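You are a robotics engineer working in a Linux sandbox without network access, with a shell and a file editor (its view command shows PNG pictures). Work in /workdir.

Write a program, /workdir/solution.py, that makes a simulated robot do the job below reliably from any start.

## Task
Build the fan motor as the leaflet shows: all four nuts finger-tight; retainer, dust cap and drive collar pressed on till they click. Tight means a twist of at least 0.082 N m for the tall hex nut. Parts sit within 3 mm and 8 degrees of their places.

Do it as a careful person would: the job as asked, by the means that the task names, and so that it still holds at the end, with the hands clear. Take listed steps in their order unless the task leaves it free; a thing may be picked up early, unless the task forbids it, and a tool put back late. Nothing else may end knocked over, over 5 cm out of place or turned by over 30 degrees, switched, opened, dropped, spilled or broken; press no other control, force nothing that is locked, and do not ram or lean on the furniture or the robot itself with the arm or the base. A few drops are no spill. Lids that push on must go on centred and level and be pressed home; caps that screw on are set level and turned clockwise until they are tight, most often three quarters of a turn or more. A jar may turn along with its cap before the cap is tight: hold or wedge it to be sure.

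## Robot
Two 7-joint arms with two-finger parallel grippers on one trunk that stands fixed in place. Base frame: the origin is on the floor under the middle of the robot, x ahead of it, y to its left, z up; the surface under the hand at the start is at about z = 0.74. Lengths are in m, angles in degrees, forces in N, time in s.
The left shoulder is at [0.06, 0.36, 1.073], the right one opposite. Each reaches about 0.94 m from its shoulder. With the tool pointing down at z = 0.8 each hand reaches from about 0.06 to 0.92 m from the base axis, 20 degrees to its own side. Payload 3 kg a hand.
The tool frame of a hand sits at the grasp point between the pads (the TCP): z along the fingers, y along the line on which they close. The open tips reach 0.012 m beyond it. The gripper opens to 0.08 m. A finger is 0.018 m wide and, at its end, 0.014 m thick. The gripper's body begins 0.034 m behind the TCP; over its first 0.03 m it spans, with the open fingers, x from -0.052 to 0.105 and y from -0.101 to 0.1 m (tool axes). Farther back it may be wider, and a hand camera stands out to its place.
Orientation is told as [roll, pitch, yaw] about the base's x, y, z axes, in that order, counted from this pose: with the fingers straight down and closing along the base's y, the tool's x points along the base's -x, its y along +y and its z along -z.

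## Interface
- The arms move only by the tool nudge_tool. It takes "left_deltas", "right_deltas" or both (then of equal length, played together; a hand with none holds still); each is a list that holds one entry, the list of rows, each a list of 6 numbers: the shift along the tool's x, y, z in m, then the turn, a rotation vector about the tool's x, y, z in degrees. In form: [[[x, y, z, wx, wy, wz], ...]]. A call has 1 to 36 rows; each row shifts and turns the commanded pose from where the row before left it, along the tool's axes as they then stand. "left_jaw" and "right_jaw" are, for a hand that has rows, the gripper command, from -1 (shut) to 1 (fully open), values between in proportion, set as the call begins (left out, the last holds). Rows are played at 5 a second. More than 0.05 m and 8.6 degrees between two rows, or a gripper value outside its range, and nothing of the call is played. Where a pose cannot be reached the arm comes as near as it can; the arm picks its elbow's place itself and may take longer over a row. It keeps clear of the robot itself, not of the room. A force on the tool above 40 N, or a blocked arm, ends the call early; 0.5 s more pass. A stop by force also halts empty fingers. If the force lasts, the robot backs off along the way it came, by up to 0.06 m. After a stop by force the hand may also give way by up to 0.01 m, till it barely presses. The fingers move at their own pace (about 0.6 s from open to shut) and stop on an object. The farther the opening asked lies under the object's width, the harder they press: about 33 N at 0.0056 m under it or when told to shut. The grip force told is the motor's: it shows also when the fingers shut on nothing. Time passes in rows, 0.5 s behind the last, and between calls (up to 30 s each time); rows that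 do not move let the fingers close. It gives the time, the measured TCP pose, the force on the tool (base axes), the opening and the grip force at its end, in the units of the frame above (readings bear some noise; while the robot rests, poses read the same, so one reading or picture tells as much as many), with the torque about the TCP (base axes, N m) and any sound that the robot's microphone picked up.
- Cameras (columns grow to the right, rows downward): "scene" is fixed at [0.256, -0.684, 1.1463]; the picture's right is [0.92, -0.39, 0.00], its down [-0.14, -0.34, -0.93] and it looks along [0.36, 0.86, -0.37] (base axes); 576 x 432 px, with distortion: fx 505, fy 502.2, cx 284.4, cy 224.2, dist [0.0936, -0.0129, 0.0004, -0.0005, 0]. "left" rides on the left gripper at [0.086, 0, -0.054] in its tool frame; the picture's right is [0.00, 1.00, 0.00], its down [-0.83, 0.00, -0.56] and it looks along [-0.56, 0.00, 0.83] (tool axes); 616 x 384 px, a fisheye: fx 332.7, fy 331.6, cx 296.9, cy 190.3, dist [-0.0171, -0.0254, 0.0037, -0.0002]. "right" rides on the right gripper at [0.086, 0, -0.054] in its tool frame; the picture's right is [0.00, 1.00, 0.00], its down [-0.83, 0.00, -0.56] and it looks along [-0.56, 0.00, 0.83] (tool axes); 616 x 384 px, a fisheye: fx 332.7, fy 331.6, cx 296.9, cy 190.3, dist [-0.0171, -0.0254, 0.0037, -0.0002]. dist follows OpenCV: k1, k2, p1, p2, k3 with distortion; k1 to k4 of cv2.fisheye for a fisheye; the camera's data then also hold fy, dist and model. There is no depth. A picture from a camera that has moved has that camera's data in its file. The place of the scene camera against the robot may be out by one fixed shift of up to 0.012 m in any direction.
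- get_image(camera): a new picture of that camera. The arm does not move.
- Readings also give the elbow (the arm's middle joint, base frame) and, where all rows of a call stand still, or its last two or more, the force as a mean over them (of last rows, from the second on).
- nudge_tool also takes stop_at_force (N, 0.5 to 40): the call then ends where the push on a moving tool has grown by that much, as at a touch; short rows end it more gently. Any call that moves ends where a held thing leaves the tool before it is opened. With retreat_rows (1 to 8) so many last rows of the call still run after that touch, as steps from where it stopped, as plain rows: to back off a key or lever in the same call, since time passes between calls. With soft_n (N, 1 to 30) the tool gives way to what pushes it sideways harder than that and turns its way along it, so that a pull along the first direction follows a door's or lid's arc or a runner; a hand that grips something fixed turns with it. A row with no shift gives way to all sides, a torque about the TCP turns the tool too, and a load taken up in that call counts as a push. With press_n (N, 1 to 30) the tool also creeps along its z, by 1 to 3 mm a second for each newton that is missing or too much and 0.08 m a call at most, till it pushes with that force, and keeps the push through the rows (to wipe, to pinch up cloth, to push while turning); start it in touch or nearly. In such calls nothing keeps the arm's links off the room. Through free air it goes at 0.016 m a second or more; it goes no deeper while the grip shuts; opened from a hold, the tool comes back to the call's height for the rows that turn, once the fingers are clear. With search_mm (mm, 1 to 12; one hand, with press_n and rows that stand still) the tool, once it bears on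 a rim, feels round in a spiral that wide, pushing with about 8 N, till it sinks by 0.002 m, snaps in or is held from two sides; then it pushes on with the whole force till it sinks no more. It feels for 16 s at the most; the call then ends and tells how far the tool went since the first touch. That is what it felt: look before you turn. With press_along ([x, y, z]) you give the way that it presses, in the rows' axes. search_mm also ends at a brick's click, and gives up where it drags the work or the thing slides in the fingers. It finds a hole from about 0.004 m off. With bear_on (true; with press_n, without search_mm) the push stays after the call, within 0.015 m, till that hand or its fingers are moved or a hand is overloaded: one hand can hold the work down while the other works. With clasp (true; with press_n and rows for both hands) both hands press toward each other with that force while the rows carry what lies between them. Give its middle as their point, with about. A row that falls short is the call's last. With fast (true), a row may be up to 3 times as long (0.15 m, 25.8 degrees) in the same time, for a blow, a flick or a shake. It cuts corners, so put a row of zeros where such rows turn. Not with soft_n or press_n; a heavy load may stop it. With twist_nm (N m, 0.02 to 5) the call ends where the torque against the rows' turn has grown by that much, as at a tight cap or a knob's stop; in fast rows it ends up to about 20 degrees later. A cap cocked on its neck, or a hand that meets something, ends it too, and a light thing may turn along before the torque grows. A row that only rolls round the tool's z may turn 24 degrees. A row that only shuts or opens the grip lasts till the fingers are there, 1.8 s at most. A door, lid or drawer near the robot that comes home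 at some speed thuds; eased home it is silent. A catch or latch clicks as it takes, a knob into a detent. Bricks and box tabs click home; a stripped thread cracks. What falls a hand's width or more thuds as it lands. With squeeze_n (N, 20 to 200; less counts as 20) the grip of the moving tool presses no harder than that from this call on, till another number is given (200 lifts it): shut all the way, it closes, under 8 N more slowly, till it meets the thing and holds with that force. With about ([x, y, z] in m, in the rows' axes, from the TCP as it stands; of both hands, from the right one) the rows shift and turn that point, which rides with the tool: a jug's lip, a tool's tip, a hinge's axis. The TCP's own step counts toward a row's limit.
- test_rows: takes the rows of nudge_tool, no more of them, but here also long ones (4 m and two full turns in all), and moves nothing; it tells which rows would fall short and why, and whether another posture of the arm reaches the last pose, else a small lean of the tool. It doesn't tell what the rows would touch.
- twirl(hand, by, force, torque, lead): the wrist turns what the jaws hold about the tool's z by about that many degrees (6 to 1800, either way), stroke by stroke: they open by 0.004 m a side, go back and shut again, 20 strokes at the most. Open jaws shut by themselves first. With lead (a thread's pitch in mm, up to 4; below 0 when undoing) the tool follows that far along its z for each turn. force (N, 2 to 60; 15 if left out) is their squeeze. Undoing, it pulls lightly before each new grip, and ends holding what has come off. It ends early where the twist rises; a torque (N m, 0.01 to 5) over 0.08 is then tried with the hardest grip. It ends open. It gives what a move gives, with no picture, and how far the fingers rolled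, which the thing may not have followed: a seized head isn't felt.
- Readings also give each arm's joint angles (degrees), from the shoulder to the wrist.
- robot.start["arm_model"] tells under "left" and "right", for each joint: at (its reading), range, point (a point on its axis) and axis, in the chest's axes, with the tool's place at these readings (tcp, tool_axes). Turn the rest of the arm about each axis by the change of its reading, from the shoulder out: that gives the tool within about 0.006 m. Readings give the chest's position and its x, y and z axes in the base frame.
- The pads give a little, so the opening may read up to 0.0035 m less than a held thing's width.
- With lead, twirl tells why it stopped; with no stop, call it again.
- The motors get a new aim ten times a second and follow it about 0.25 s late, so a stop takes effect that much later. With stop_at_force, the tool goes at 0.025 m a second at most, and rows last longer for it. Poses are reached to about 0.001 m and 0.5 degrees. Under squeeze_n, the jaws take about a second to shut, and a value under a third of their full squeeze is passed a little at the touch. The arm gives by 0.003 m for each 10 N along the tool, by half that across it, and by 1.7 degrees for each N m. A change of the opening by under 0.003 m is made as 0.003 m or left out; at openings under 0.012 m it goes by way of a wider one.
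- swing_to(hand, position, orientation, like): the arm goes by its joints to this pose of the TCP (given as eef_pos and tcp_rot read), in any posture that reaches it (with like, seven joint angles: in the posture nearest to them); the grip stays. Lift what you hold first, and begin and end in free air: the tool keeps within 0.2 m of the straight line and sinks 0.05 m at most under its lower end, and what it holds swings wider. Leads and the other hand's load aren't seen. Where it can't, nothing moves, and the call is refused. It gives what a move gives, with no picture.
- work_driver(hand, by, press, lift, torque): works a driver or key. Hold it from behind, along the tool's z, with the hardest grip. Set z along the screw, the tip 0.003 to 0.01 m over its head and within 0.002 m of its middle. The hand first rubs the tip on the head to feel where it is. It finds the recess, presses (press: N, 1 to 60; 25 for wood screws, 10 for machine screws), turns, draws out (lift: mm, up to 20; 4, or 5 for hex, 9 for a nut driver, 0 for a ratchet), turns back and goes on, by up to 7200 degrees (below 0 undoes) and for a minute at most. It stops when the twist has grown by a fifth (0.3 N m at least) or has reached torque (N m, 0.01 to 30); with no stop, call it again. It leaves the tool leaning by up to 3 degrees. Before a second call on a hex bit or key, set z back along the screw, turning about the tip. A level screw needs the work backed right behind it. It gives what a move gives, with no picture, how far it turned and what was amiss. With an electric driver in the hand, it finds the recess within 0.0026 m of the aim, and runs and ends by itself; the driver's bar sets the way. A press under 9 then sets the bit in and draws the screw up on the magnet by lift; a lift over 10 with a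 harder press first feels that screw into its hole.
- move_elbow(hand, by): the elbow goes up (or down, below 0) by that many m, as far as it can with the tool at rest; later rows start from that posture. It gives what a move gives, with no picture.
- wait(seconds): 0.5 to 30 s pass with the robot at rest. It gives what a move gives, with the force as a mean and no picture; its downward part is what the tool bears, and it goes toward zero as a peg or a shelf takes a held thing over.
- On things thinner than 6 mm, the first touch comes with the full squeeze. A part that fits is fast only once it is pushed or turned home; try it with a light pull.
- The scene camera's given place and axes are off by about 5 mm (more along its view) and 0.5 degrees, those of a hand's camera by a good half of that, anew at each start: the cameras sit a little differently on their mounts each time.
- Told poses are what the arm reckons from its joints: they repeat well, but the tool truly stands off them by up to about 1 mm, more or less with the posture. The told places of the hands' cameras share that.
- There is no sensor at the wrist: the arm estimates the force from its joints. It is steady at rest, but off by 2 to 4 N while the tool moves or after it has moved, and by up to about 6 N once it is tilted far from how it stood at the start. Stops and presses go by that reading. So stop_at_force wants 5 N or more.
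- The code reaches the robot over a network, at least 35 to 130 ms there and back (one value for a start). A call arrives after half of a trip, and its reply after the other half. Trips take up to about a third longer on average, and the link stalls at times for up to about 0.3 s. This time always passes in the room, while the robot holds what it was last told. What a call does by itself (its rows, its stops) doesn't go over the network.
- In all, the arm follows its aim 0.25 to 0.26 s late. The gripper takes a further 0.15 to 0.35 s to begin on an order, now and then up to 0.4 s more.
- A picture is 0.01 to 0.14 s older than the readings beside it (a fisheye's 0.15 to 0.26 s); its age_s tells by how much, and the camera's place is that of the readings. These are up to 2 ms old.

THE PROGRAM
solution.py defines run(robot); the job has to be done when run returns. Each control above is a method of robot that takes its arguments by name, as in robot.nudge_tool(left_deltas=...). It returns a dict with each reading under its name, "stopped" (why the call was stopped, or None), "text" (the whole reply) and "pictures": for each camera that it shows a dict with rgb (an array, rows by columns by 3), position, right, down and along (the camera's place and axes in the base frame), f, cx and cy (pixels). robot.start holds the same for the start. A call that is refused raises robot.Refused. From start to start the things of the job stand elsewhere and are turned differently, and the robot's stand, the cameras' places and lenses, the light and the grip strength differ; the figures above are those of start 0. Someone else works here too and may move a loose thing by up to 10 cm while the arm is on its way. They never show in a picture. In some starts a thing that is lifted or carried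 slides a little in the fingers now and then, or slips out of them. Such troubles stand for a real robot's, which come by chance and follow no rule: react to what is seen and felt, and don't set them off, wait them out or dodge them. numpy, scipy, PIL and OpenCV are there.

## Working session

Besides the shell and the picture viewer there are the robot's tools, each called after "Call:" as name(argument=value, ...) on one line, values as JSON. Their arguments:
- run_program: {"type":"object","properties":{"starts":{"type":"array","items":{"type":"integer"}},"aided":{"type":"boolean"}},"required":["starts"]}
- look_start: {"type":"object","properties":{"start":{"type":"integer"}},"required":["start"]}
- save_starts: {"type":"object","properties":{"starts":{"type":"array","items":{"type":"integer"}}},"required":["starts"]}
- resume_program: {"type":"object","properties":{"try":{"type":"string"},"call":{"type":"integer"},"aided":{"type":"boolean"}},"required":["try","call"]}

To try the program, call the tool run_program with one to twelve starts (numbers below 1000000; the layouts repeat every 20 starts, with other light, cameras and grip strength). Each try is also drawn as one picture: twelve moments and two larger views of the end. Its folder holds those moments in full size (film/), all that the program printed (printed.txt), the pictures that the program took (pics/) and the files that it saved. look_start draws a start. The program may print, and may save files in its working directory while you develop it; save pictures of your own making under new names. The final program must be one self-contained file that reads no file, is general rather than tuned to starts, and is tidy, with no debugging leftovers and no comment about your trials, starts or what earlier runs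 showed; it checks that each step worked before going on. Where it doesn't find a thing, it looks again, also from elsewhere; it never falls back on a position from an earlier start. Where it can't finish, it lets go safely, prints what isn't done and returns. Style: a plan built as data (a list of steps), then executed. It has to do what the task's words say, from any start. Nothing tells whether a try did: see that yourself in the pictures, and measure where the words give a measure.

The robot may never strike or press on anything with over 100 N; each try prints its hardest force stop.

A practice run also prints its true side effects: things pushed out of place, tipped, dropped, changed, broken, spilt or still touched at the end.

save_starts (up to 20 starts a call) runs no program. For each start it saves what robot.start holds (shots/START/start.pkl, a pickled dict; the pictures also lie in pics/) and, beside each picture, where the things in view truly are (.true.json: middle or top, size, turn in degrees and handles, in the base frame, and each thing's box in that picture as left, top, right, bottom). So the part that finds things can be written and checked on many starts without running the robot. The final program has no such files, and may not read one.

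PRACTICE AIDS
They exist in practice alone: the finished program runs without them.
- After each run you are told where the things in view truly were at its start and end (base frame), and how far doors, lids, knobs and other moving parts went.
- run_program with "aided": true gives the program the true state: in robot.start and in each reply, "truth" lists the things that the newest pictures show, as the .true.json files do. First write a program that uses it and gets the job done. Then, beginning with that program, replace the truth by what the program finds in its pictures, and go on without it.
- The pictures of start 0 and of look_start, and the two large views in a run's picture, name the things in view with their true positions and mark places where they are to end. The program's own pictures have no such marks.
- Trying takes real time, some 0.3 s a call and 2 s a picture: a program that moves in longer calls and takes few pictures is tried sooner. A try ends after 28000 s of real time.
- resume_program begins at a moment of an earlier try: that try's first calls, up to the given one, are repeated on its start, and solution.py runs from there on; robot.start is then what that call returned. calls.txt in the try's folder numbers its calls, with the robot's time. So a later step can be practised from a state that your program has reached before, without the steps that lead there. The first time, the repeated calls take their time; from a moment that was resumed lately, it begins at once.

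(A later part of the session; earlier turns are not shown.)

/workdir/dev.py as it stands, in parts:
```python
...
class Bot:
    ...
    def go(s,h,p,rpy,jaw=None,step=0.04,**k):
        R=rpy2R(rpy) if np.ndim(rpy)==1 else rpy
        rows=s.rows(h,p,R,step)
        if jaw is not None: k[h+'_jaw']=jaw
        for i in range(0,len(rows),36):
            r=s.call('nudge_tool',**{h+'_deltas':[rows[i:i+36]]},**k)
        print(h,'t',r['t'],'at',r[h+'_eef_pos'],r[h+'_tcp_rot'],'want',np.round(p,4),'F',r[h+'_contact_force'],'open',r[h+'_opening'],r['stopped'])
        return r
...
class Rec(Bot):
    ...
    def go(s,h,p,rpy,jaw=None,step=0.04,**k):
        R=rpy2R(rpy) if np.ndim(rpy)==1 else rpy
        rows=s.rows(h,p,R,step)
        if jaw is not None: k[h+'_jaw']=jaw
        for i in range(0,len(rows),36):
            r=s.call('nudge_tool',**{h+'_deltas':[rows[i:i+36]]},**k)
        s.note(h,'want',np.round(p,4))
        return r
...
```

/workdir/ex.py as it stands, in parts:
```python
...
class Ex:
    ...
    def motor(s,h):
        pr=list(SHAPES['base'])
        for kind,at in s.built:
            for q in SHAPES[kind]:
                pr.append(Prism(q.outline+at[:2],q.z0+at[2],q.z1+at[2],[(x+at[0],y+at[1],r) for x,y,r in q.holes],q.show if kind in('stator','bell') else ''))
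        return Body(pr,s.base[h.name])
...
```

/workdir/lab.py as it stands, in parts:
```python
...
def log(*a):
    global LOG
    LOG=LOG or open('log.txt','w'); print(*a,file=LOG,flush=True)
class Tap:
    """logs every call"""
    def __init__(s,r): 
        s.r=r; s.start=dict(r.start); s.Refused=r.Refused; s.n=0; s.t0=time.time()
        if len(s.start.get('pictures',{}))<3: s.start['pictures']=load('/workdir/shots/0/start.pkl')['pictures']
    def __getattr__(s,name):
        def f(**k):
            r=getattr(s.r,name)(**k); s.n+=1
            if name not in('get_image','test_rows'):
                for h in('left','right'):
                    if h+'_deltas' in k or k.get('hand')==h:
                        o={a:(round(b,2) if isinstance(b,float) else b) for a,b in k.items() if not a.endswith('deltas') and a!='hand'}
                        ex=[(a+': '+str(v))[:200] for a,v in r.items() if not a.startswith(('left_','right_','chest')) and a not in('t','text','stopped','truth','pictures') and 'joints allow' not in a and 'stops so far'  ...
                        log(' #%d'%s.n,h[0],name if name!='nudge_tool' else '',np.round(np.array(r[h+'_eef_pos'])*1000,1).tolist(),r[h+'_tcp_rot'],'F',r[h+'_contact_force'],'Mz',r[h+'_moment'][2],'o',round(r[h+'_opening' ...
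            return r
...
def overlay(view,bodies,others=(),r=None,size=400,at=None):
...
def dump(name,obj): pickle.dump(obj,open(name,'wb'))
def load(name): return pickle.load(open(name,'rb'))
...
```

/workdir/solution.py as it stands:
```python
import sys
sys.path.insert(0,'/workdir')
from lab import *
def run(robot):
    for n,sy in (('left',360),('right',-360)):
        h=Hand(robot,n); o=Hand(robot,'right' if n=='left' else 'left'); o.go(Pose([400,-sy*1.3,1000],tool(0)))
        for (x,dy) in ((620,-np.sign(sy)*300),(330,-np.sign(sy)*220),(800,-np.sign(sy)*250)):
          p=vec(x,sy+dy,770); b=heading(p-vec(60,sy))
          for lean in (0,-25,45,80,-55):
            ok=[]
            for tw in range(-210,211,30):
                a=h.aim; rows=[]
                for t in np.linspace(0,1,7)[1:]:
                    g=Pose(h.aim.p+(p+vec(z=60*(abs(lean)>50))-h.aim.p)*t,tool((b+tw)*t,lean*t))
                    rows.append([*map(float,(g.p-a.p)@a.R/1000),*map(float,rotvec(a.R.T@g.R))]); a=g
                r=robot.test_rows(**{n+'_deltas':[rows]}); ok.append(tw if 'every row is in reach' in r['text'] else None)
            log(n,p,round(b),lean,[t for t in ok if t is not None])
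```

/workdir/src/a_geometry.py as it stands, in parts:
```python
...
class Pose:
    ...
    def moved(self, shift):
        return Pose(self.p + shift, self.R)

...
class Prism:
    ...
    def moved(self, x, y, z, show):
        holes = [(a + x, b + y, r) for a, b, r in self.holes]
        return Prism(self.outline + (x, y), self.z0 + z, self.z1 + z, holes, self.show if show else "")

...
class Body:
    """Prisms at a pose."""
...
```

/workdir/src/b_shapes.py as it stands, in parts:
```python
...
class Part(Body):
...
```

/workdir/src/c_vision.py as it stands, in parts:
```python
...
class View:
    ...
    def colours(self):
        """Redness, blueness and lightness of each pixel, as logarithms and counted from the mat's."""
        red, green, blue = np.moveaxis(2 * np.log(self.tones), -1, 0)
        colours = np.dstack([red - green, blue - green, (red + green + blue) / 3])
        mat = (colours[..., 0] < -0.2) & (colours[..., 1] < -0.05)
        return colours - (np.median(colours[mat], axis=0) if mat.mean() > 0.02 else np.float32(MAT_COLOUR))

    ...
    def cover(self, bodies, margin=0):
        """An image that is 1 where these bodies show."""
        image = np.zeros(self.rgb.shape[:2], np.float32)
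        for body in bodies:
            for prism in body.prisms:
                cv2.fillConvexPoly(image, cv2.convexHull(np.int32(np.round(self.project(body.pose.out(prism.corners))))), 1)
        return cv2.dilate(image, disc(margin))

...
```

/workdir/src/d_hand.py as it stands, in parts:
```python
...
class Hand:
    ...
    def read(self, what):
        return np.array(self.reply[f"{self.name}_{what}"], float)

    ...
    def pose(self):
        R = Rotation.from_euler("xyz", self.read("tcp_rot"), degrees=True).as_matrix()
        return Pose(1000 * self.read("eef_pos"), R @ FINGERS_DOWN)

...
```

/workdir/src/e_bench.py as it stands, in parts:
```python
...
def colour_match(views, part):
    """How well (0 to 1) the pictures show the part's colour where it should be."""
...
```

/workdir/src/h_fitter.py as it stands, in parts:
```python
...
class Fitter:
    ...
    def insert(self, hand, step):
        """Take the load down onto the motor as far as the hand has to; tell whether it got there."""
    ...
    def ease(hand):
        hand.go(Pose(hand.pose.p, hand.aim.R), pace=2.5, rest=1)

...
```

```bash
cd /workdir; cat src/h_fitter.py
```

```text
# ---------------------------------------------------------------- the work

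MAT_LEVEL = 748.0  # about; the cameras measure it
PECKS = [(0, 0), (0.7, 0), (-0.7, 0), (0, 0.7), (0, -0.7), *circle(1.3, 8)]
NUT_STROKE = 0.8 / 6  # how far a sixth of a turn takes a nut down
NUT_OPENING, NUT_TIPS = 21, 73.0


class Fitter:
    def __init__(self, robot):
        self.hands = [Hand(robot, name) for name in ("left", "right")]
        self.bench = self.motor = None

    # ------------------------------------------------------------ moving about

    def room(self, without=None):
        return Room(self.bench.fixed, [self.motor.body, *(part for part in self.bench.parts if part is not without)])

    def travel(self, hand, goal, opening=None):
        """Go up, across and down to the goal, once the other hand is out of the way."""
        for other in self.hands:
            if other is not hand and goal is not hand.home and np.linalg.norm(other.aim.p - other.home.p) > 30:
                self.travel(other, other.home)
        start, turned = hand.aim, np.abs(np.subtract(hand.angles(hand.aim), hand.angles(goal))).max()
        count = int(max(np.linalg.norm((goal.p - start.p)[:2]) / 30, turned / 7.5)) + 1
        path = [hand.between(start, goal, share) for share in np.linspace(0, 1, count + 1)]
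        if self.motor:
            height = self.room().travel_height(path, max(hand.opening, opening or 0), hand.load)
        else:
            height = MAT_LEVEL + 140
        path = [Pose([*pose.p[:2], max(height, pose.p[2])], pose.R) for pose in path]
        free = path[0].p[2] < start.p[2] + 1 or hand.go(path[0], pace=20)
        free = free and hand.go(*path[1:], pace=45, opening=opening) and hand.go(goal, pace=20, rest=2)
        if not free:
            raise Trouble(f"the {hand.name} arm was stopped on its way: {hand.reply['stopped']}")
        if np.linalg.norm(hand.pose.p - goal.p) > 1.3:
            hand.take_stock()
            hand.go(goal, rest=2)

    def rise(self, hand, height):
        """Go straight up till the TCP is this high above the mat."""
        hand.shift(vec(z=max(0, self.bench.mat.p[2] + height - hand.aim.p[2])), pace=10, rest=3)

    # ------------------------------------------------------------ finding things

    def find_bench(self):
        views = []
        for ahead, height in ((470, 1050), (380, 1100), (580, 1100)):
            for hand in self.hands:
                self.travel(hand, Pose([ahead, 50 + 200 * hand.side, height], tool(0)), opening=20)
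                views.append(hand.look())
            mat = find_mat(views, MAT_LEVEL)
            if mat:
                self.bench = Bench(*mat)
                return
        raise Trouble("the mat is not in sight")

    def photograph(self, yaw):
        """Pictures from all over the mat."""
        mat, (deep, wide), views = self.bench.mat, self.bench.half, []
        for hand in sorted(self.hands, key=lambda hand: -np.linalg.norm(hand.aim.p - hand.home.p)):
            lanes = [y for y in np.linspace(50 - wide, wide - 50, 5) if (mat.out([0, y, 0])[1] > 0) == (hand.side > 0)]
            for k, y in enumerate(sorted(lanes, key=lambda y: y * hand.side)):
                for x, lean in ((90, 20), (200, 10), (290, 0))[::-1 if k % 2 else 1]:
                    self.travel(hand, Pose(mat.out([x - deep, y, 152]), tool(yaw, lean)), opening=20)
                    views.append(hand.look())
        return views

    def calibrate(self, hand, part):
        """Learn how the camera sits on the hand, and where the part truly is, by looking at it from all sides."""
        bearing, views, places = heading(part.pose.p - hand.shoulder), [], []
        for twist, lean, height in ((0, 0, 152), (95, 0, 112), (95, 25, 117), (0, -20, 122), (0, 0, 112), (-95, 0, 112), (-95, 25, 117)):
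            goal = Pose([*part.pose.p[:2], MAT_LEVEL + height], tool(bearing + twist, lean))
            if views:
                hand.go(hand.between(hand.aim, goal, 0.5), goal, rest=3)
            else:
                self.travel(hand, goal)
            views.append(hand.look())
            seen = Part(part.name, part.pose)
            sweep(views[-1:], seen, grid(16, 1))
            fit(views[-1:], seen, (8, 8, 8, 0.05, 0.05, 3), reaches=(8, 6, 4, 3, 2))
            places.append(seen.pose.p)
        equations = np.vstack([np.c_[np.eye(3), -view.tcp.R] for view in views])
        place, shift = np.linalg.lstsq(equations, np.concatenate(places), rcond=None)[0].reshape(2, 3)
        part.pose, hand.mount = Pose(place, turn(z=seen.pose.yaw)), hand.mount.moved(shift)
        share = fit(views, part, (20, 20, 20, 0.2, 0.2, 5), reaches=(8, 6, 4, 3, 2, 1.5, 1.5), mount=(3, 3, 3, 0.3, 0.3, 0.3))
        log('calibrate', hand.name, part.name, round(share, 2), ps(part.pose), shift, ps(hand.told_mount.inverse() * hand.mount))  #DBG
        if share < 0.5:
            raise Trouble(f"the {hand.name} camera can't make out the {part.name}")

    def prepare(self):
        """Find the mat and the base, calibrate the cameras, and find the parts."""
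        self.find_bench()
        views = []
        for yaw in (0, 50, -50):
            views += self.photograph(yaw)
            self.bench = Bench(*(find_mat(views, MAT_LEVEL) or (self.bench.mat, self.bench.half)))
            self.bench.survey(views, {"base": 1, "bell": 1}, eyes=1)
            landmarks = self.bench.parts
            if landmarks and landmarks[0].name == "base":
                break
        else:
            raise Trouble("the base is not in sight")
        base = landmarks[0]
        for hand in sorted(self.hands, key=lambda hand: -np.linalg.norm(base.pose.p - hand.shoulder)):
            self.calibrate(hand, base if np.linalg.norm((base.pose.p - hand.shoulder)[:2]) < 760 else landmarks[-1])
        self.motor = Motor(Pose(base.pose.p, turn(z=wrap(base.pose.yaw, 180))))
        self.bench = Bench(*find_mat(views, base.pose.p[2]))
        self.take_inventory(views)

    def take_inventory(self, views):
        wanted = Counter(step.name for step in PLAN[len(self.motor.built):])
        self.bench.survey(views, wanted, [self.motor.body])
        log('inventory', wanted - Counter(p.name for p in self.bench.parts), [(p.name, p.middle.round().tolist(), round(p.pose.tilt), round(float(p.score), 2)) for p in self.bench.parts]); keep('survey', (views, self.bench, self.motor))  #DBG

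    # ------------------------------------------------------------ taking and putting down

    def fitting_yaw(self, hand, step):
        """The tool's yaw for a step; for a nut, the one at which a stroke begins. None if the hand can't do it."""
        if step.finish == "screw":
            spoke = self.motor.pose.yaw + wrap(heading(step.at), 180)
            strokes = [(spoke + half + 30, spoke + half - 30) for half in (0, 180)]
        else:
            strokes = [(wrap(self.motor.pose.yaw, 90),)]
        place = self.motor.pose.out([*step.at, 60])
        return next((yaws[0] for yaws in strokes if all(hand.may_reach(Pose(place, tool(yaw)), 778) for yaw in yaws)), None)

    def ways_to_take(self, part, step, proper):
        """Pairs of hand and grasp, the best first."""
        hands = [hand for hand in self.hands if not proper or self.fitting_yaw(hand, step) is not None]
        motor, ways = self.motor.body, []

        def usable(pose):
            eye = pose.out(hands[0].mount.p) + vec(z=55)
            return any(hand.may_reach(pose) for hand in hands) and not motor.hides(part.middle[None], eye, -5)[0]

        for grasp in grasps(part, self.room(without=part), proper, usable):
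            for hand in (hand for hand in hands if hand.may_reach(grasp.pose)):
                effort = abs(hand.angles(grasp.pose)[0]) / 50 + max(0, hand.stretch(grasp.pose) - 740) / 15
                ways.append((grasp.cost + effort + np.linalg.norm(hand.aim.p - part.pose.p) / 300, hand, grasp))
        return [(hand, grasp) for _, hand, grasp in sorted(ways, key=lambda way: way[0])]

    def choose(self, step):
        """A part for the step with a hand and a grasp for it. Parts near the motor go first, while it is low."""
        parts = [part for part in self.bench.parts if part.name == step.name]
        parts.sort(key=lambda part: np.linalg.norm(part.pose.p - self.motor.pose.p))
        for part, proper in product(parts, (True, False)):
            for hand, grasp in self.ways_to_take(part, step, proper)[:25]:
                if hand.reaches(grasp.pose):
                    return part, hand, grasp
        return None

    def fetch(self, step):
        """The hand that then holds a part for the step, upright and in the proper grasp."""
        survey_yaws = iter((0, 50, -50, 0))
        for _ in range(12):
            choice = self.choose(step)
            if choice:
                part, hand, grasp = choice
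                log('CHOICE', part.name, part.middle, round(part.pose.tilt), hand.name, np.round(hand.angles(grasp.pose)), grasp.proper, round(grasp.cost, 1))  #DBG
                self.pick(hand, part, grasp)
                if hand.load and grasp.proper and hand.steady:
                    return hand
                if hand.load:
                    self.put_down(hand, step)
            if not choice or self.bench.stale:
                yaw = next(survey_yaws, None)
                if yaw is None:
                    break
                self.take_inventory(self.photograph(yaw))
        raise Trouble(f"no {step.name} could be taken")

    def pick(self, hand, part, grasp):
        """Take the part, if it is still where it was seen."""
        def followed():
            spin = rotvec(part.pose.R @ planned.pose.R.T)[2] * (part.kind.period > 0 or part.pose.tilt > 4)
            return Pose(part.middle + turn(z=spin) @ (grasp.pose.p - planned.middle), turn(z=spin) @ grasp.pose.R)

        planned, others = Part(part.name, part.pose), [self.motor.body]
        self.travel(hand, grasp.pose.moved(vec(z=55)), grasp.opening)
        views = [hand.look()]
        sweep(views, part, grid(8, 0.7), others)
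        score = fit_loose(views, part, others)
        log('hover', round(score, 2), part.middle - planned.middle, rotvec(part.pose.R @ planned.pose.R.T)); show(part.name + ' hover', views[0], [part], others)  #DBG
        self.bench.stale = score < 0.45
        if self.bench.stale or np.linalg.norm(followed().p - grasp.pose.p) > 2.5 or abs(wrap(followed().yaw - grasp.pose.yaw)) > 5:
            return
        hand.go(followed().moved(vec(z=50)))
        arrived = hand.go(followed(), pace=5, stop_at_force=9)
        if arrived:
            hand.settle(followed(), tolerance=0.5, tries=2)
            views.append(hand.look())
            score = fit_loose(views, part, others)
            log('down', round(score, 2), part.middle - planned.middle, hand.pose.into(part.pose.p))  #DBG
        if not arrived or score < 0.45:
            self.bench.stale = True
            hand.shift(vec(z=50), pace=10)
            return
        if np.linalg.norm((followed().p - hand.pose.p)[:2]) > 0.8:
            hand.settle(followed(), tolerance=0.5, tries=2)
        held = hand.pose.inverse() * part.pose
        hand.load, hand.width = Part(part.name, held.moved(vec(y=-held.out([0, 0, part.kind.middle])[1]))), grasp.width
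        hand.jaws(grasp.width - 0.9 if part.name == "felt ring" else 0)
        self.bench.remove(part)
        hand.shift(vec(z=40), pace=8, rest=3)
        self.check_load(hand, hand.look(), leeway=1.5)

    def check_load(self, hand, view, leeway=0.8):
        """Measure how the part lies in the fingers. Tell whether it is still as it was: it may slide, or fall."""
        part = hand.carried
        before, twist = hand.carried, 1 if part.kind.period else 0.01
        share = fit([view], part, (1, 1, 0.15, 0.3, 1, twist), axes=view.tcp.R)
        grip = before.pose.into(view.tcp.out([0, 0, 8]))
        slid, swung = np.linalg.norm(part.pose.out(grip) - before.pose.out(grip)), rotvec(part.pose.R @ before.pose.R.T) @ view.tcp.R[:, 1]
        hand.steady = share > 0.5 and slid < leeway and abs(swung) < 3
        log('load', part.name, round(share, 2), 'slid', round(slid, 2), 'swung', round(swung, 1), view.tcp.into(part.pose.p), 'opening', hand.opening, hand.steady); show(part.name + ' load', view, [part])  #DBG
        if not hand.steady:
            share, part = self.refind_load(view, before)
            log('REFIND', round(share, 2), ps(view.tcp.inverse() * part.pose)); show('refind', view, [part]); keep('slide', (view, before))  #DBG
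        hand.load = Part(part.name, view.tcp.inverse() * part.pose)
        if hand.opening < hand.width - 4 or share * colour_match([view], part) < 0.25:
            log('LOST', hand.opening)  #DBG
            hand.load, hand.steady, self.bench.stale = None, False, True
        return hand.steady

    @staticmethod
    def refind_load(view, before):
        """The score and the place of a part that has slid or swung between the pads."""
        pivot, (across, closing, along), found = view.tcp.out([0, 0, 8]), view.tcp.R.T, []
        for swing in range(-40, 41, 8):
            R = turn(*swing * closing)
            part = Part(before.name, Pose(pivot + R @ (before.pose.p - pivot), R @ before.pose.R))
            sweep([view], part, grid(9, 0.6, across, along))
            found.append((fit([view], part, (3, 0.5, 3, 0.3, 6, 2), axes=view.tcp.R) - abs(swing) / 1000, part))
        return max(found, key=lambda pair: pair[0])

    def places_to_put(self, hand, step):
        """Poses at which the load can be let go on the mat so that it is easier to take, each with the part as it will rest."""
        load, mat, room = hand.load, self.bench.mat, self.room()
        yaw_now, lean_now = hand.angles(hand.aim)
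        leans = upright_leans(load)
        reach = load.radius + 26 + (0 if leans else np.ptp(load.corners, axis=0).max())
        free = cv2.dilate(room.heights, disc(reach)) < mat.p[2] + 1
        spots = [spot for spot in mat.out(grid(400, 20)) if self.bench.inset(spot) > 45 and free[cells(spot)]]
        spots.sort(key=lambda spot: np.linalg.norm(spot - hand.aim.p) + 3 * max(0, np.linalg.norm((spot - hand.shoulder)[:2]) - 660))
        for spot in spots:
            for yaw, lean in product((yaw_now, 0, 45, -45, 90, -90, 180), leans[:1] or [lean_now]):
                turned = Part(load.name, Pose(R=tool(yaw, lean)) * load.pose)
                pose = turned.resting(spot, mat.p[2]) * load.pose.inverse()
                lift = max(0, -room.gap(pose, hand.width + 10))
                if lift < 3 and hand.may_reach(pose, 780, 150):
                    standing = Part(load.name, Pose(R=turn(z=turned.pose.yaw))) if leans else turned
                    part = Part(load.name, standing.resting(spot, mat.p[2]))
                    if leans and not self.ways_to_take(part, step, True):
                        break
                    yield pose.moved(vec(z=lift)), part

    def put_down(self, hand, step):
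        """Set the load down on a free spot of the mat, standing if the hand can turn it so far."""
        for pose, part in islice(self.places_to_put(hand, step), 40):
            if hand.reaches(pose):
                break
        else:
            raise Trouble(f"there is no room to put the {hand.load.name} down")
        log('PUT', part.middle, round(part.pose.tilt), np.round(hand.angles(pose)))  #DBG
        self.travel(hand, pose.moved(vec(z=22)))
        hand.go(pose.moved(vec(z=5)), pace=2.5, stop_at_force=6) and hand.go(pose.moved(vec(z=-1)), pace=0.7, rest=1, stop_at_force=5)
        hand.go(Pose(hand.pose.p, hand.aim.R), rest=1)
        hand.jaws(min(80, hand.width + 12))
        hand.load = None
        hand.shift(vec(z=40), pace=8)
        self.bench.parts.append(part)

    # ------------------------------------------------------------ putting a part on the motor

    def over(self, hand, step, at, height):
        """The pose of the hand that has the load's foot at this place of the motor."""
        yaw = self.fitting_yaw(hand, step)
        if hand.load.kind.period == 90:
            yaw -= wrap(Pose(R=tool(yaw) @ hand.load.pose.R).yaw - yaw, 90)
        return Pose(self.motor.pose.out([*at, height]) - tool(yaw) @ hand.load.pose.p, tool(yaw))

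    def foot(self, hand):
        return self.motor.pose.into(hand.carried.pose.p)

    def see_motor(self, hand):
        view = hand.look()
        if not self.motor.locate(view, [hand.carried] if hand.load else []):
            show('no motor', view, [self.motor.body])  #DBG
            raise Trouble("the motor is no longer where it was")
        return view

    def peck(self, hand, step, at, gate, offsets):
        """Try the part gently on an opening, at one offset after the other, till it sinks in."""
        for offset in offsets:
            hand.settle(self.over(hand, step, np.add(at, offset), gate + 1.5))
            start = hand.aim
            hand.shift(vec(z=gate - 4 - self.foot(hand)[2]), pace=0.7, rest=2)
            log('peck', gate, np.array(offset), self.foot(hand) - [*at, gate], hand.force)  #DBG
            if self.foot(hand)[2] < gate - 2.5:
                return True
            hand.go(start, pace=1.5)
        return False

    def onto_shaft(self, hand, step, height):
        for attempt in range(5):
            view = self.see_motor(hand)
            if not self.check_load(hand, view):
                return False
            top = self.motor.find_shaft(view, [hand.carried])
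            if top is not None:
                hand.go(self.over(hand, step, top[:2], SHAFT_TOP + 5), pace=10)
                if self.peck(hand, step, top[:2], SHAFT_TOP, PECKS[3 * attempt:][:3] if attempt > 1 else PECKS[:3]):
                    return True
            hand.go(self.over(hand, step, (0, 0), height + 6 * (top is None)), pace=10, rest=3)
        return False

    def insert(self, hand, step):
        """Take the load down onto the motor as far as the hand has to; tell whether it got there."""
        shadow = hand.load.prisms[0].limits.min() + 7
        height = self.motor.top + max(12, step.on_shaft * 70 * shadow / (86 - shadow))
        self.travel(hand, self.over(hand, step, step.at, height))
        if step.on_shaft:
            if not self.onto_shaft(hand, step, height):
                return False
        elif self.check_load(hand, self.see_motor(hand)):
            hand.settle(self.over(hand, step, step.at, height - 5), tolerance=0.5, tries=2)
        else:
            return False
        for gate in step.gates:
            if self.foot(hand)[2] > gate + 5:
                hand.go(self.over(hand, step, step.at, gate + 4), pace=2 if step.on_shaft else 5, rest=2, stop_at_force=9)
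                if not self.check_load(hand, self.see_motor(hand)) or self.foot(hand)[2] > gate + 6:
                    return False
            if not self.peck(hand, step, step.at, gate, PECKS):
                return False
        last = step.drop or step.seat
        if self.foot(hand)[2] > last + 9:
            hand.go(self.over(hand, step, step.at, last + 7), pace=2.5, stop_at_force=9)
        hand.go(self.over(hand, step, step.at, step.drop or step.seat - 2), pace=0.8, rest=1, stop_at_force=6)
        log('lowered', self.foot(hand) - [*step.at, last], hand.force, hand.reply['stopped'])  #DBG
        return self.foot(hand)[2] < last + {"": 1.5, "click": 3.5, "screw": 7}[step.finish]

    @staticmethod
    def bear_down(hand, force, unloaded):
        """Press straight down in small steps, yielding sideways, till the force is reached or something clicks."""
        for _ in range(12):
            push = hand.force - unloaded
            if push[2] > force or hand.clicked:
                break
            hand.shift(vec(*0.17 * push[:2], -np.clip(0.35 * (force - push[2]), 1, 2.3)), pace=0.9, rest=2)

    @staticmethod
    def ease(hand):
        hand.go(Pose(hand.pose.p, hand.aim.R), pace=2.5, rest=1)

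    def let_go(self, hand):
        self.ease(hand)
        hand.jaws(min(80, hand.width + 7))
        hand.load = None

    def inspect(self, hand, step):
        """How far above its seat the step's part rests; None if it isn't on the motor."""
        self.rise(hand, 137)
        part = self.motor.find_part(self.see_motor(hand), step, hand.pose.yaw - self.motor.pose.yaw if step.name == "nut" else 0)
        return None if part is None else self.motor.pose.into(part.pose.p)[2] - step.seat

    def push_home(self, hand, step, gap, force):
        """Press the part down with the fingertips, astride the shaft or the stud."""
        top = step.seat + gap + max(prism.z1 for prism in KINDS[step.name].prisms)
        R = tool(self.fitting_yaw(hand, step))
        above = Pose(self.motor.pose.out([*step.at, top + TIP + 2]), R)
        hand.jaws(10.5 if self.motor.has("rotor") else 0)
        hand.settle(Pose([*above.p[:2], hand.aim.p[2]], R))
        if hand.go(above, pace=4, rest=2, stop_at_force=9):
            self.bear_down(hand, force, hand.force)
        self.ease(hand)

    # ------------------------------------------------------------ nuts

    def stroke(self, hand, angle, force):
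        """Turn the nut while pressing on it, so that the motor stays put. Tell whether it is tight: the jaws then cam apart."""
        start = hand.aim
        hand.jaws(0)
        width, steps = hand.opening, int(np.ceil(angle / 7.5))
        self.bear_down(hand, force, hand.force)
        for _ in range(steps):
            hand.go(Pose(hand.aim.p, turn(z=-angle / steps) @ hand.aim.R), rest=2)
            if hand.opening > width + 0.6:
                break
        tight = hand.opening > width + 0.6
        log('stroke', round(angle), width, hand.opening, hand.force, hand.read('moment')[2], hand.read('finger_force'), tight)  #DBG
        hand.go(Pose(start.p, hand.aim.R), pace=2.5)
        hand.jaws(NUT_OPENING)
        return tight

    def screw(self, hand, step):
        """Run the nut down and tighten it, a sixth of a turn at a time, as the shaft leaves no room for more."""
        first, tight, gaps = True, False, []
        for _ in range(30):
            yaw = self.fitting_yaw(hand, step)
            hand.go(Pose(self.motor.pose.out([*step.at, NUT_TIPS + TIP]), tool(yaw)), rest=3)
            nut = self.motor.find_part(self.see_motor(hand), step, yaw - self.motor.pose.yaw)
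            if nut is None:
                return False
            gap, lag = self.motor.pose.into(nut.pose.p)[2] - step.seat, (yaw - nut.pose.yaw + 6) % 60 - 6
            start = Pose([*nut.pose.p[:2], self.motor.pose.p[2] + NUT_TIPS + TIP], tool(yaw))
            hand.settle(Pose(start.p, tool(yaw - lag)), tolerance=0.35)
            count = min(10, int((gap - 0.8) / NUT_STROKE))
            log('NUT', round(gap, 2), round(lag, 1), count)  #DBG
            if first or count < 2 or lag > 6:
                if self.stroke(hand, 60 - lag, 5 if count > 5 else 15):
                    return gap < 1
                first = False
                continue
            hand.settle(start, tolerance=0.35, tries=1)
            for _ in range(count):
                hand.play(hand.STILL * 5 + [[0, 0, 0, 0, 0, 20.0]] * 3 + hand.STILL * 2, opening=0)
                hand.play(hand.STILL * 4 + [[0, 0, 0, 0, 0, -20.0]] * 3, opening=NUT_OPENING)
        return False

    # ------------------------------------------------------------ a step of the leaflet

    def carry_out(self, step):
        for _ in range(6):
            hand = self.fetch(step)
            hand.clicked = False
            inserted = self.insert(hand, step)
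            if hand.load and not inserted:
                self.rise(hand, self.motor.top + 12 + hand.load.pose.p[2])
                self.put_down(hand, step)
                continue
            if hand.load:
                if step.finish == "click":
                    self.bear_down(hand, 33, hand.force * (1, 1, 0))
                    log('pressed', self.foot(hand), hand.force, hand.clicked)  #DBG
                self.let_go(hand)
                if step.finish == "screw":
                    hand.jaws(NUT_OPENING)
                    if not self.screw(hand, step):
                        raise Trouble("the nut could not be tightened")
            gap = self.inspect(hand, step)
            if gap is None:
                self.take_inventory(self.photograph(0))
                continue
            if gap > 1.5 or step.finish == "click" and not hand.clicked:
                self.push_home(hand, step, gap, 33 if step.finish == "click" else 8)
                gap = self.inspect(hand, step)
            if gap is None or gap > 1.5:
                raise Trouble(f"the {step.name} does not go home")
            self.motor.built.append(step)
            return
        raise Trouble(f"the {step.name} could not be put on")

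    def stand_clear(self):
        """Put down whatever is held and take both hands away."""
        for hand in self.hands:
            if hand.load:
                self.rise(hand, self.motor.top + 12 + hand.load.pose.p[2])
                self.put_down(hand, PLAN[len(self.motor.built)])
        for hand in self.hands:
            self.travel(hand, hand.home)


def run(robot):
    fitter = Fitter(robot)
    try:
        fitter.prepare()
        for step in PLAN:
            log('STEP', step.name, robot.n, fitter.hands[0].reply['t'], fitter.hands[1].reply['t']); checkpoint(fitter)  #DBG
            fitter.carry_out(step)
        print("The motor is built.")
    except (Trouble, robot.Refused) as trouble:
        done = len(fitter.motor.built) if fitter.motor else 0
        print(f"Stopped: {trouble}. Not done: {', '.join(step.name for step in PLAN[done:])}.")
    fitter.stand_clear()
```

```bash
cd /workdir; cat dev.py | head -40; cat data.py; cat t4.py; ls runs | tail -3; ls runs/025; ls start0 start0/pics
```

```text
import numpy as np, cv2, json
from scipy.spatial.transform import Rotation as Rot
R0=np.diag([-1.,1.,-1.])
def rpy2R(r): return Rot.from_euler('xyz',r,degrees=True).as_matrix()@R0
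def R2rpy(R): return Rot.from_matrix(R@R0.T).as_euler('xyz',degrees=True)
def loadcam(p):
    c=json.load(open(p.replace('.png','.json')))
    for k in ('position','right','down','along','dist'): c[k]=np.array(c[k],float)
    c['rgb']=cv2.imread(p)[:,:,::-1].copy()
    return c
def axes(c):
    A=np.array([c['right'],c['down'],c['along']],float)
    u,s,v=np.linalg.svd(A); return u@v
def project(c,P):
    P=np.asarray(P,float); q=(P-c['position'])@axes(c).T
    x,y,z=q[...,0],q[...,1],q[...,2]; d=c['dist']
    if c['model']=='fisheye':
        r=np.hypot(x,y)+1e-12; t=np.arctan2(r,z); t2=t*t
        s=t*(1+t2*(d[0]+t2*(d[1]+t2*(d[2]+t2*d[3]))))/r
        u,v=x*s,y*s
    else:
        x=x/z;y=y/z;r2=x*x+y*y;k=1+r2*(d[0]+r2*(d[1]+r2*d[4]))
        u=x*k+2*d[2]*x*y+d[3]*(r2+2*x*x); v=y*k+d[2]*(r2+2*y*y)+2*d[3]*x*y
    return np.stack([c['f']*u+c['cx'],c['fy']*v+c['cy']],-1)
def rays(c,uv):
    uv=np.asarray(uv,float); K=np.array([[c['f'],0,c['cx']],[0,c['fy'],c['cy']],[0,0,1]])
    f=cv2.fisheye.undistortPoints if c['model']=='fisheye' else cv2.undistortPoints
    n=f(uv.reshape(-1,1,2),K,np.array(c['dist'],float)).reshape(-1,2)
    d=np.c_[n,np.ones(len(n))]@axes(c); d/=np.linalg.norm(d,axis=1)[:,None]
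    return d.reshape(uv.shape[:-1]+(3,))
def onplane(c,uv,z):
    d=rays(c,uv); return c['position']+d*((z-c['position'][2])/d[...,2])[...,None]
class Bot:
    def __init__(s,robot):
        s.r=robot; s.last=robot.start
    def pose(s,h): return np.array(s.last[h+'_eef_pos']),rpy2R(s.last[h+'_tcp_rot'])
    def call(s,name,**k):
        s.last=getattr(s.r,name)(**k); return s.last
    def rows(s,h,p,R,step=0.04,turn=8,nmin=1):
        p0,Ra=s.pose(h); p=np.array(p,float)
from lab import *
def rundir(k): return f'/workdir/runs/02{3 if k<10 else 4}_start{k}'
NAMES={'bronze bush':'bush','felt ring':'felt ring','wound stator':'stator','motor rotor':'rotor','thrust washer':'washer','shaft spacer':'spacer','front end bell':'bell','stud sleeve':'sleeve','bush retainer':'retainer','tall hex nut':'nut','dust cap':'cap','drive collar':'collar'}
def survey(k):
    d=load(rundir(k)+'/survey.pkl'); T=[]
    for t in d['truth']:
        for e in t or []:
            if 'centre' not in e: continue
            c=1000*np.array(e['centre'])
            if not any(o['name']==e['name'] and np.linalg.norm(o['c']-c)<3 for o in T): T.append(dict(e,c=c,kind=NAMES.get(e['name'],e['name'])))
    d['T']=T; return d
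from data import *
class FR: start=load('shots/0/start.pkl')
H=[Hand(FR,n) for n in('left','right')]
ORDER=['bush','felt ring','retainer','stator','rotor','washer','spacer','sleeve','bell','nut','cap','collar']
def one(k):
    B=load(f'v/b{k}.pkl'); base=next(p for p in B.parts if p.name=='base'); out=[]; t=time.time()
    full=Body([*base.prisms,slab(29.2,29.2,6,15,77),tube(4,0,111),tube(15,0,93)],base.pose); mid=Body([*base.prisms,slab(29.2,29.2,6,15,49),tube(4,0,111)],base.pose)
    for p in B.parts:
        if p is base: continue
        i=ORDER.index(p.name); late=p.name in('bush','felt ring')
        room=Room(B.fixed,[q for q in B.parts if q is not p and q is not base and ORDER.index(q.name)>=i]+[base if i<5 and not late else mid if i<9 and not late else full])
        F=[h for h in H if h.stretch(Pose(base.pose.p+vec(z=60),tool(0)))<775]
        G=[(g.cost,h,g) for g in grasps(p,room,True,lambda P:True) for h in F if h.may_reach(g.pose)] or [(30+g.cost,h,g) for g in grasps(p,room,False,lambda P:any(h.may_reach(P) for h in H)) for h in H if h.may_reach(g.pose)]
        if not G: out.append(f'NONE {p.name} {p.middle.round()} tilt {p.pose.tilt:.0f}'); continue
        c,h,g=min(G,key=lambda a:a[0])
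        if not g.proper:
            ld=Part(p.name,g.pose.inverse()*p.pose)
            out.append(f'{p.name}/{p.pose.tilt:.0f} {h.name[0]} c{c:.0f}'+('' if g.proper else f' {h.angles(g.pose)[1]:.0f}->{[int(a) for a in upright_leans(ld)[:1]]}'))
    return f'{k} {time.time()-t:.0f}s '+'; '.join(out)
if __name__=='__main__':
    from multiprocessing import Pool
    cv2.setNumThreads(1)
    with Pool(2) as P:
        for r in P.imap(one,[int(a) for a in sys.argv[1:]] or range(20)): print(r,flush=True)
024_start18
024_start19
025_start0
start0:
pics

start0/pics:
000_left.json
000_left.png
000_right.json
000_right.png
000_scene.json
000_scene.pngls: cannot access 'runs/025': No such file or directory
```

```bash
cd /workdir; cat >> lab.py <<'E'
SHOWN=[]; NSHOW=[0]; TAP=[None]; NKEEP=Counter()
def show(tag,view,bodies,others=(),r=None):
    try: im=overlay(view,bodies,others,r,size=260)
    except Exception as e: log('show failed',e); return
    NSHOW[0]+=1; n=TAP[0].n if TAP[0] else 0
    if len(SHOWN)==24: SHOWN.clear()
    cv2.putText(im,f'#{n} {tag}',(3,14),cv2.FONT_HERSHEY_SIMPLEX,0.5,(255,255,0),1,cv2.LINE_AA); SHOWN.append(im)
    ims=SHOWN+[np.zeros_like(im)]*(-len(SHOWN)%6)
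    k=(NSHOW[0]-1)//24
    cv2.imwrite(f'ov{k:02d}.jpg',np.vstack([np.hstack(ims[i:i+6]) for i in range(0,len(ims),6)])[:,:,::-1],[1,88])
    os.makedirs('vw',exist_ok=True); dump(f'vw/{n}_{tag.replace(" ","_")}.pkl',(view,bodies,list(others)))
    log('   [ov%02d]'%k)
def keep(tag,obj):
    NKEEP[tag]+=1; dump(f'{tag}{NKEEP[tag]}.pkl',obj)
def checkpoint(fitter):
    k=len(fitter.motor.built); dump(f'ck{k}.pkl',(fitter,TAP[0].lastmove)); log('CK',k,TAP[0].lastmove)
def main(robot):
    tap=TAP[0]=Tap(robot)
    if os.path.exists('/workdir/resume.txt'):
        fitter,n=load(open('/workdir/resume.txt').read().strip()); tap.n=n
        for h in fitter.hands: h.robot=tap
        fitter.prepare=lambda:None
        globals()['Fitter']=lambda r:fitter
        Fitter0.__getstate__=lambda s:{k:v for k,v in s.__dict__.items() if k!='prepare'}
        Fitter0.__reduce__=lambda s:(mkfitter,(),s.__getstate__())
    run(tap)
Fitter0=Fitter
def mkfitter(): return Fitter0.__new__(Fitter0)
E
python3 - <<'E'
import re
s=open('/workdir/lab.py').read()
s=s.replace("""            if name not in('get_image','test_rows'):
""","""            if name=='nudge_tool': s.lastmove=s.n
            if r.get('truth') and name=='get_image': s.truth=r['truth']
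            if name not in('get_image','test_rows'):
""")
s=s.replace("s.r=r; s.start=dict(r.start);","s.r=r; s.lastmove=0; s.truth=None; s.start=dict(r.start);")
open('/workdir/lab.py','w').write(s)
s=open('/workdir/src/h_fitter.py').read()
s=s.replace("""        for step in PLAN:
            log(""","""        for step in PLAN:
            if any(step is done for done in fitter.motor.built): continue  #DBG
            if len(fitter.motor.built) >= globals().get('UNTIL', 99): break  #DBG
            log(""")
s=s.replace("first, tight, gaps = True, False, []","first = True")
s=s.replace("""        hand.go(pose.moved(vec(z=5)), pace=2.5, stop_at_force=6) and hand.go(pose.moved(vec(z=-1)), pace=0.7, rest=1, stop_at_force=5)
        hand.go(Pose(hand.pose.p, hand.aim.R), rest=1)
""","""        if hand.go(pose.moved(vec(z=5)), pace=2.5, stop_at_force=6):
            hand.go(pose.moved(vec(z=-1)), pace=0.7, rest=1, stop_at_force=5)
        self.ease(hand)
""")
open('/workdir/src/h_fitter.py','w').write(s)
E
cat > devsol.py <<'E'
import sys
sys.path.insert(0, '/workdir')
import lab
def run(robot):
    lab.main(robot)
E
cp devsol.py solution.py; rm -f resume.txt; python3 -c "import lab"; head -5 runs/025_start0/calls.txt; ls runs/025_start0
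```

```text
1 2.6 s nudge_tool
2 2.8 s test_rows
3 2.9 s test_rows
4 3.0 s test_rows
5 3.2 s test_rows
calls.txt
film
film.png
log.txt
pics
printed.txt
solution.py
```

```bash
cd /workdir; python3 - <<'E'
s=open('/workdir/src/h_fitter.py').read()
s=s.replace("if any(step is done for done in fitter.motor.built): continue  #DBG","if [s is step for s in PLAN].index(True) < len(fitter.motor.built): continue  #DBG")
open('/workdir/src/h_fitter.py','w').write(s)
E
cat > devsol.py <<'E'
import sys
sys.path.insert(0, '/workdir')
import lab
lab.UNTIL = 3
def run(robot):
    lab.main(robot)
E
cp devsol.py solution.py
```

```text
(no output)
```

Call:
run_program(starts=[0])

```text
start 0: the program ran to its end; ended at 559 s after 343 calls; force stops 0; side effects: mo bush is still touched; picture: runs/026_start0/film.png
truly, at the start (base frame, m): bronze bush middle [0.531, 0.106, 0.755], turned -109.0 degrees; felt ring middle [0.57, 0.469, 0.752], turned 71.0 degrees; bronze bush middle [0.652, -0.132, 0.755], turned -32.0 degrees; felt ring middle [0.536, 0.0, 0.752], turned -35.0 degrees; wound stator middle [0.479, 0.18, 0.765], turned 153.0 degrees; motor rotor middle [0.742, 0.182, 0.801], turned 45.0 degrees; thrust washer middle [0.497, 0.4, 0.757], turned -90.0 degrees; shaft spacer middle [0.642, 0.199, 0.755], turned -176.0 degrees; front end bell middle [0.627, -0.05, 0.762], turned -90.0 degrees; stud sleeve middle [0.673, 0.007, 0.757], turned -103.0 degrees; stud sleeve middle [0.428, 0.006, 0.757], turned -77.0 degrees; stud sleeve middle [0.567, -0.216, 0.757], turned 98.0 degrees; stud sleeve middle [0.702, 0.105, 0.757], turned -39.0 degrees; bush retainer middle [0.585, 0.312, 0.753], turned 135.0 degrees; tall hex nut middle [0.599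, -0.249, 0.754], turned -146.0 degrees; tall hex nut middle [0.533, -0.19, 0.754], turned 160.0 degrees
truly, at the end (base frame, m): bronze bush middle [0.399, 0.47, 0.993], turned 102.0 degrees; bronze bush middle [0.652, -0.132, 0.755], turned -32.0 degrees; felt ring middle [0.536, 0.0, 0.752], turned -35.0 degrees; wound stator middle [0.479, 0.18, 0.765], turned 153.0 degrees; motor rotor middle [0.742, 0.182, 0.801], turned 45.0 degrees; shaft spacer middle [0.642, 0.199, 0.755], turned -176.0 degrees; front end bell middle [0.627, -0.05, 0.762], turned -90.0 degrees; stud sleeve middle [0.673, 0.007, 0.757], turned -103.0 degrees; stud sleeve middle [0.428, 0.006, 0.757], turned -77.0 degrees; stud sleeve middle [0.567, -0.216, 0.757], turned 98.0 degrees; stud sleeve middle [0.702, 0.105, 0.757], turned -39.0 degrees; bush retainer middle [0.585, 0.312, 0.753], turned 135.0 degrees; tall hex nut middle [0.599, -0.249, 0.754], turned -146.0 degrees; tall hex nut middle [0.533, -0.19, 0.754], turned 160.0 degrees; tall hex nut middle [0.44, -0.168, 0.754], turned 87.0 degrees; tall hex nut middle [0.731, 0.048, 0.754], turned 9.0 degrees
Stopped: no bush could be taken. Not done: bush, felt ring, retainer, stator, rotor, washer, spacer, sleeve, sleeve, sleeve, sleeve, bell, nut, nut, nut, nut, bush, felt ring, cap, collar.
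```

```bash
cd /workdir; grep -v '^ #' runs/026_start0/log.txt | cut -c1-260 | head -80
```

```text
calibrate right base 0.85 [636.84 100.25 747.72] r[  -0.05   -0.21 -179.79] [-2.9  -0.75 -0.68] [-1.22  1.78  1.34] r[-0.25  0.16 -0.29]
calibrate left base 0.76 [636.7   99.94 748.24] r[  -0.19    0.11 -179.85] [-2.39  2.54  0.39] [2.25 1.5  1.85] r[-0.04  0.09  0.04]
inventory Counter() [('bell', [627.0, -50.0, 759.0], 0, 0.72), ('stator', [478.0, 180.0, 773.0], 0, 0.65), ('rotor', [741.0, 182.0, 776.0], 0, 0.61), ('cap', [455.0, 102.0, 753.0], 0, 0.82), ('retainer', [585.0, 312.0, 753.0], 0, 0.76), ('felt ring', [569.0, 4
STEP bush 94 142.8 119.2
CK 0 93
CHOICE bush [530.47 106.05 755.43] 0 left [0. 0.] True 0.0
hover 0.37 [-0.04  0.5  -0.41] [-0.   -0.01 -2.77]
   [ov00]
inventory Counter() [('stator', [478.0, 180.0, 773.0], 0, 0.67), ('bell', [627.0, -50.0, 759.0], 0, 0.66), ('rotor', [741.0, 182.0, 776.0], 0, 0.6), ('cap', [455.0, 102.0, 753.0], 0, 0.78), ('retainer', [585.0, 312.0, 753.0], 0, 0.72), ('felt ring', [569.0, 46
CHOICE bush [530.82 106.12 755.41] 0 right [0. 0.] True 0.0
hover 0.48 [-0.07  0.04 -0.95] [-0.   -0.01 -2.16]
   [ov00]
down 0.44 [-0.41  0.09 -0.25] [ 0.41  0.04 19.74]
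inventory Counter() [('bell', [627.0, -50.0, 759.0], 0, 0.73), ('stator', [479.0, 180.0, 773.0], 0, 0.65), ('rotor', [742.0, 182.0, 776.0], 0, 0.67), ('retainer', [585.0, 312.0, 753.0], 0, 0.78), ('cap', [455.0, 102.0, 753.0], 0, 0.78), ('felt ring', [570.0, 4
CHOICE bush [530.88 106.01 754.76] 0 left [0. 0.] True 0.0
hover 0.66 [ 0.26  0.09 -0.55] [ 0.   -0.01 -0.32]
   [ov00]
down 0.52 [-0.62  0.12  0.82] [ 0.97 -0.14 18.92]
load bush 0.58 slid 0.55 swung 1.1 [-0.82  0.14 20.49] opening 12.3 True
   [ov00]
LOST 12.3
inventory Counter() [('bell', [627.0, -49.0, 760.0], 0, 0.81), ('stator', [479.0, 180.0, 773.0], 0, 0.61), ('rotor', [742.0, 183.0, 776.0], 0, 0.67), ('cap', [456.0, 102.0, 753.0], 0, 0.91), ('retainer', [585.0, 312.0, 754.0], 0, 0.75), ('collar', [762.0, -155
CHOICE bush [516.39 106.79 753.65] 90 right [-14. -20.] False 3.7
hover 0.52 [ 1.13  0.26 -0.55] [ 0.   -0.    0.86]
   [ov00]
down 0.15 [ 1.92  0.1  -1.23] [-6.72 -0.23 13.36]
inventory Counter() [('bell', [627.0, -50.0, 759.0], 0, 0.65), ('stator', [479.0, 180.0, 773.0], 0, 0.63), ('rotor', [741.0, 182.0, 776.0], 0, 0.61), ('retainer', [585.0, 312.0, 753.0], 0, 0.77), ('cap', [456.0, 102.0, 753.0], 0, 0.69), ('felt ring', [569.0, 4
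CHOICE bush [484.96  37.88 754.9 ] 90 left [ -9. -30.] False 1.5
hover 0.76 [ 1.6  -0.22 -1.49] [ 0.    0.   -0.24]
   [ov00]
down 0.49 [ 0.67 -0.03 -0.76] [-4.05  0.02 12.91]
load bush 0.6 slid 1.05 swung 3.3 [-3.22  0.12 14.34] opening 12.3 False
   [ov00]
REFIND 0.68 [-5.92  0.01 16.28] r[-142.69   38.09  -75.32]
   [ov00]
LOST 12.3
```

View /workdir/runs/026_start0/ov00.jpg

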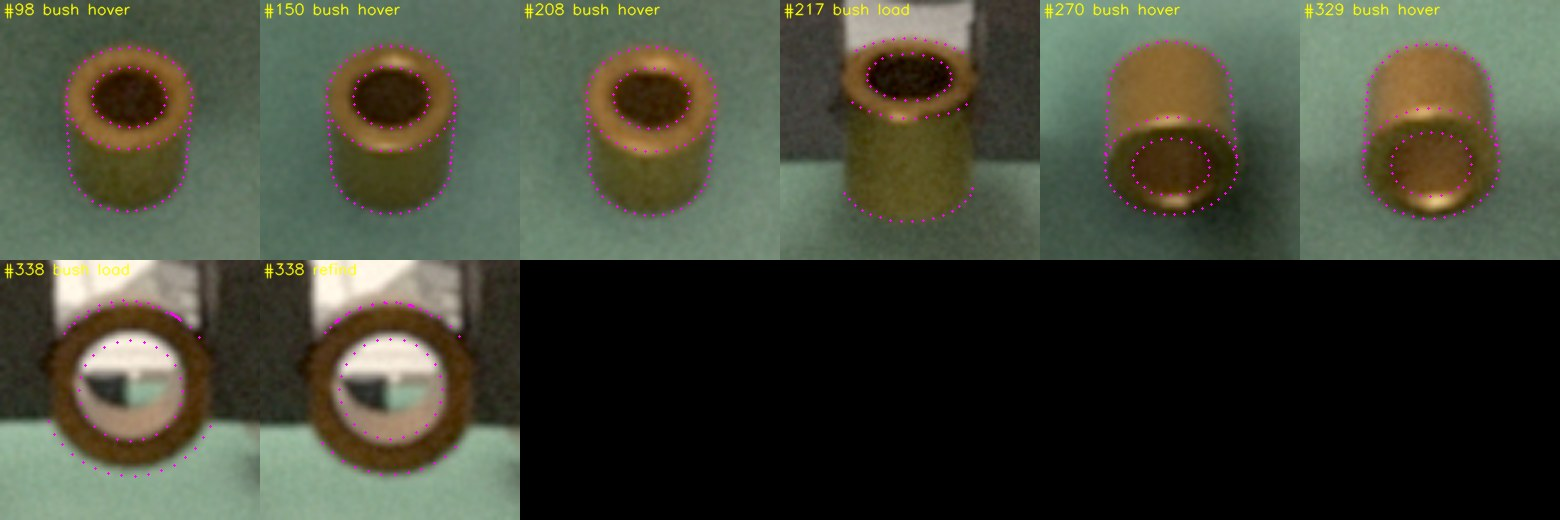

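```bash
cd /workdir; ls runs/026_start0/vw; cat > t7.py <<'E'
from lab import *
for f in sorted(glob.glob(sys.argv[1]+'/vw/*.pkl'),key=lambda f:int(os.path.basename(f).split('_')[0])):
    v,b,o=load(f); p=b[0]
    ins=v.cover([Body(p.prisms[:1],p.pose)])>0
    c=v.colours[ins]; top=c[np.argsort(-c[:,0])[:len(c)//4]]
    red, green, blue = np.moveaxis(2 * np.log(v.tones), -1, 0); raw=np.dstack([red - green, blue - green, (red + green + blue) / 3])
    mat=(raw[...,0]<-0.2)&(raw[...,1]<-0.05)
    print(os.path.basename(f),round(colour_match([v],p),2),np.median(c,0),np.median(top,0),'mat',round(mat.mean(),2),np.median(raw[mat],0),'share',round(fit([v],Part(p.name,p.pose),(1,1,.5,.1,.1,1),o),2))
E
python3 t7.py runs/026_start0
```

```text
150_bush_hover.pkl
208_bush_hover.pkl
217_bush_load.pkl
270_bush_hover.pkl
329_bush_hover.pkl
338_bush_load.pkl
338_refind.pkl
98_bush_hover.pkl
98_bush_hover.pkl 0.41 [ 0.58 -0.6  -0.94] [ 0.79 -0.66 -1.69] mat 0.69 [-0.25 -0.22  4.71] share 0.91
150_bush_hover.pkl 0.5 [ 0.55 -0.59 -0.79] [ 0.74 -0.64 -1.52] mat 0.74 [-0.3  -0.2   4.52] share 0.94
208_bush_hover.pkl 0.72 [ 0.56 -0.57 -0.74] [ 0.72 -0.66 -1.4 ] mat 0.7 [-0.25 -0.22  4.71] share 0.92
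217_bush_load.pkl 0.23 [ 0.39 -0.63 -1.02] [ 0.68 -0.55 -1.19] mat 0.69 [-0.25 -0.22  4.7 ] share 0.59
270_bush_hover.pkl 0.71 [ 0.61 -0.63 -0.65] [ 0.72 -0.67 -1.36] mat 0.55 [-0.3  -0.2   4.65] share 0.73
329_bush_hover.pkl 1.0 [ 0.57 -0.56 -0.67] [ 0.69 -0.63 -0.9 ] mat 0.49 [-0.25 -0.22  4.66] share 0.77
338_refind.pkl 0.03 [ 0.49 -0.15 -0.79] [ 0.71 -0.66 -1.27] mat 0.45 [-0.25 -0.22  4.66] share 0.67
338_bush_load.pkl 0.03 [ 0.48 -0.12 -0.7 ] [ 0.7  -0.66 -1.26] mat 0.45 [-0.25 -0.22  4.66] share 0.54
```

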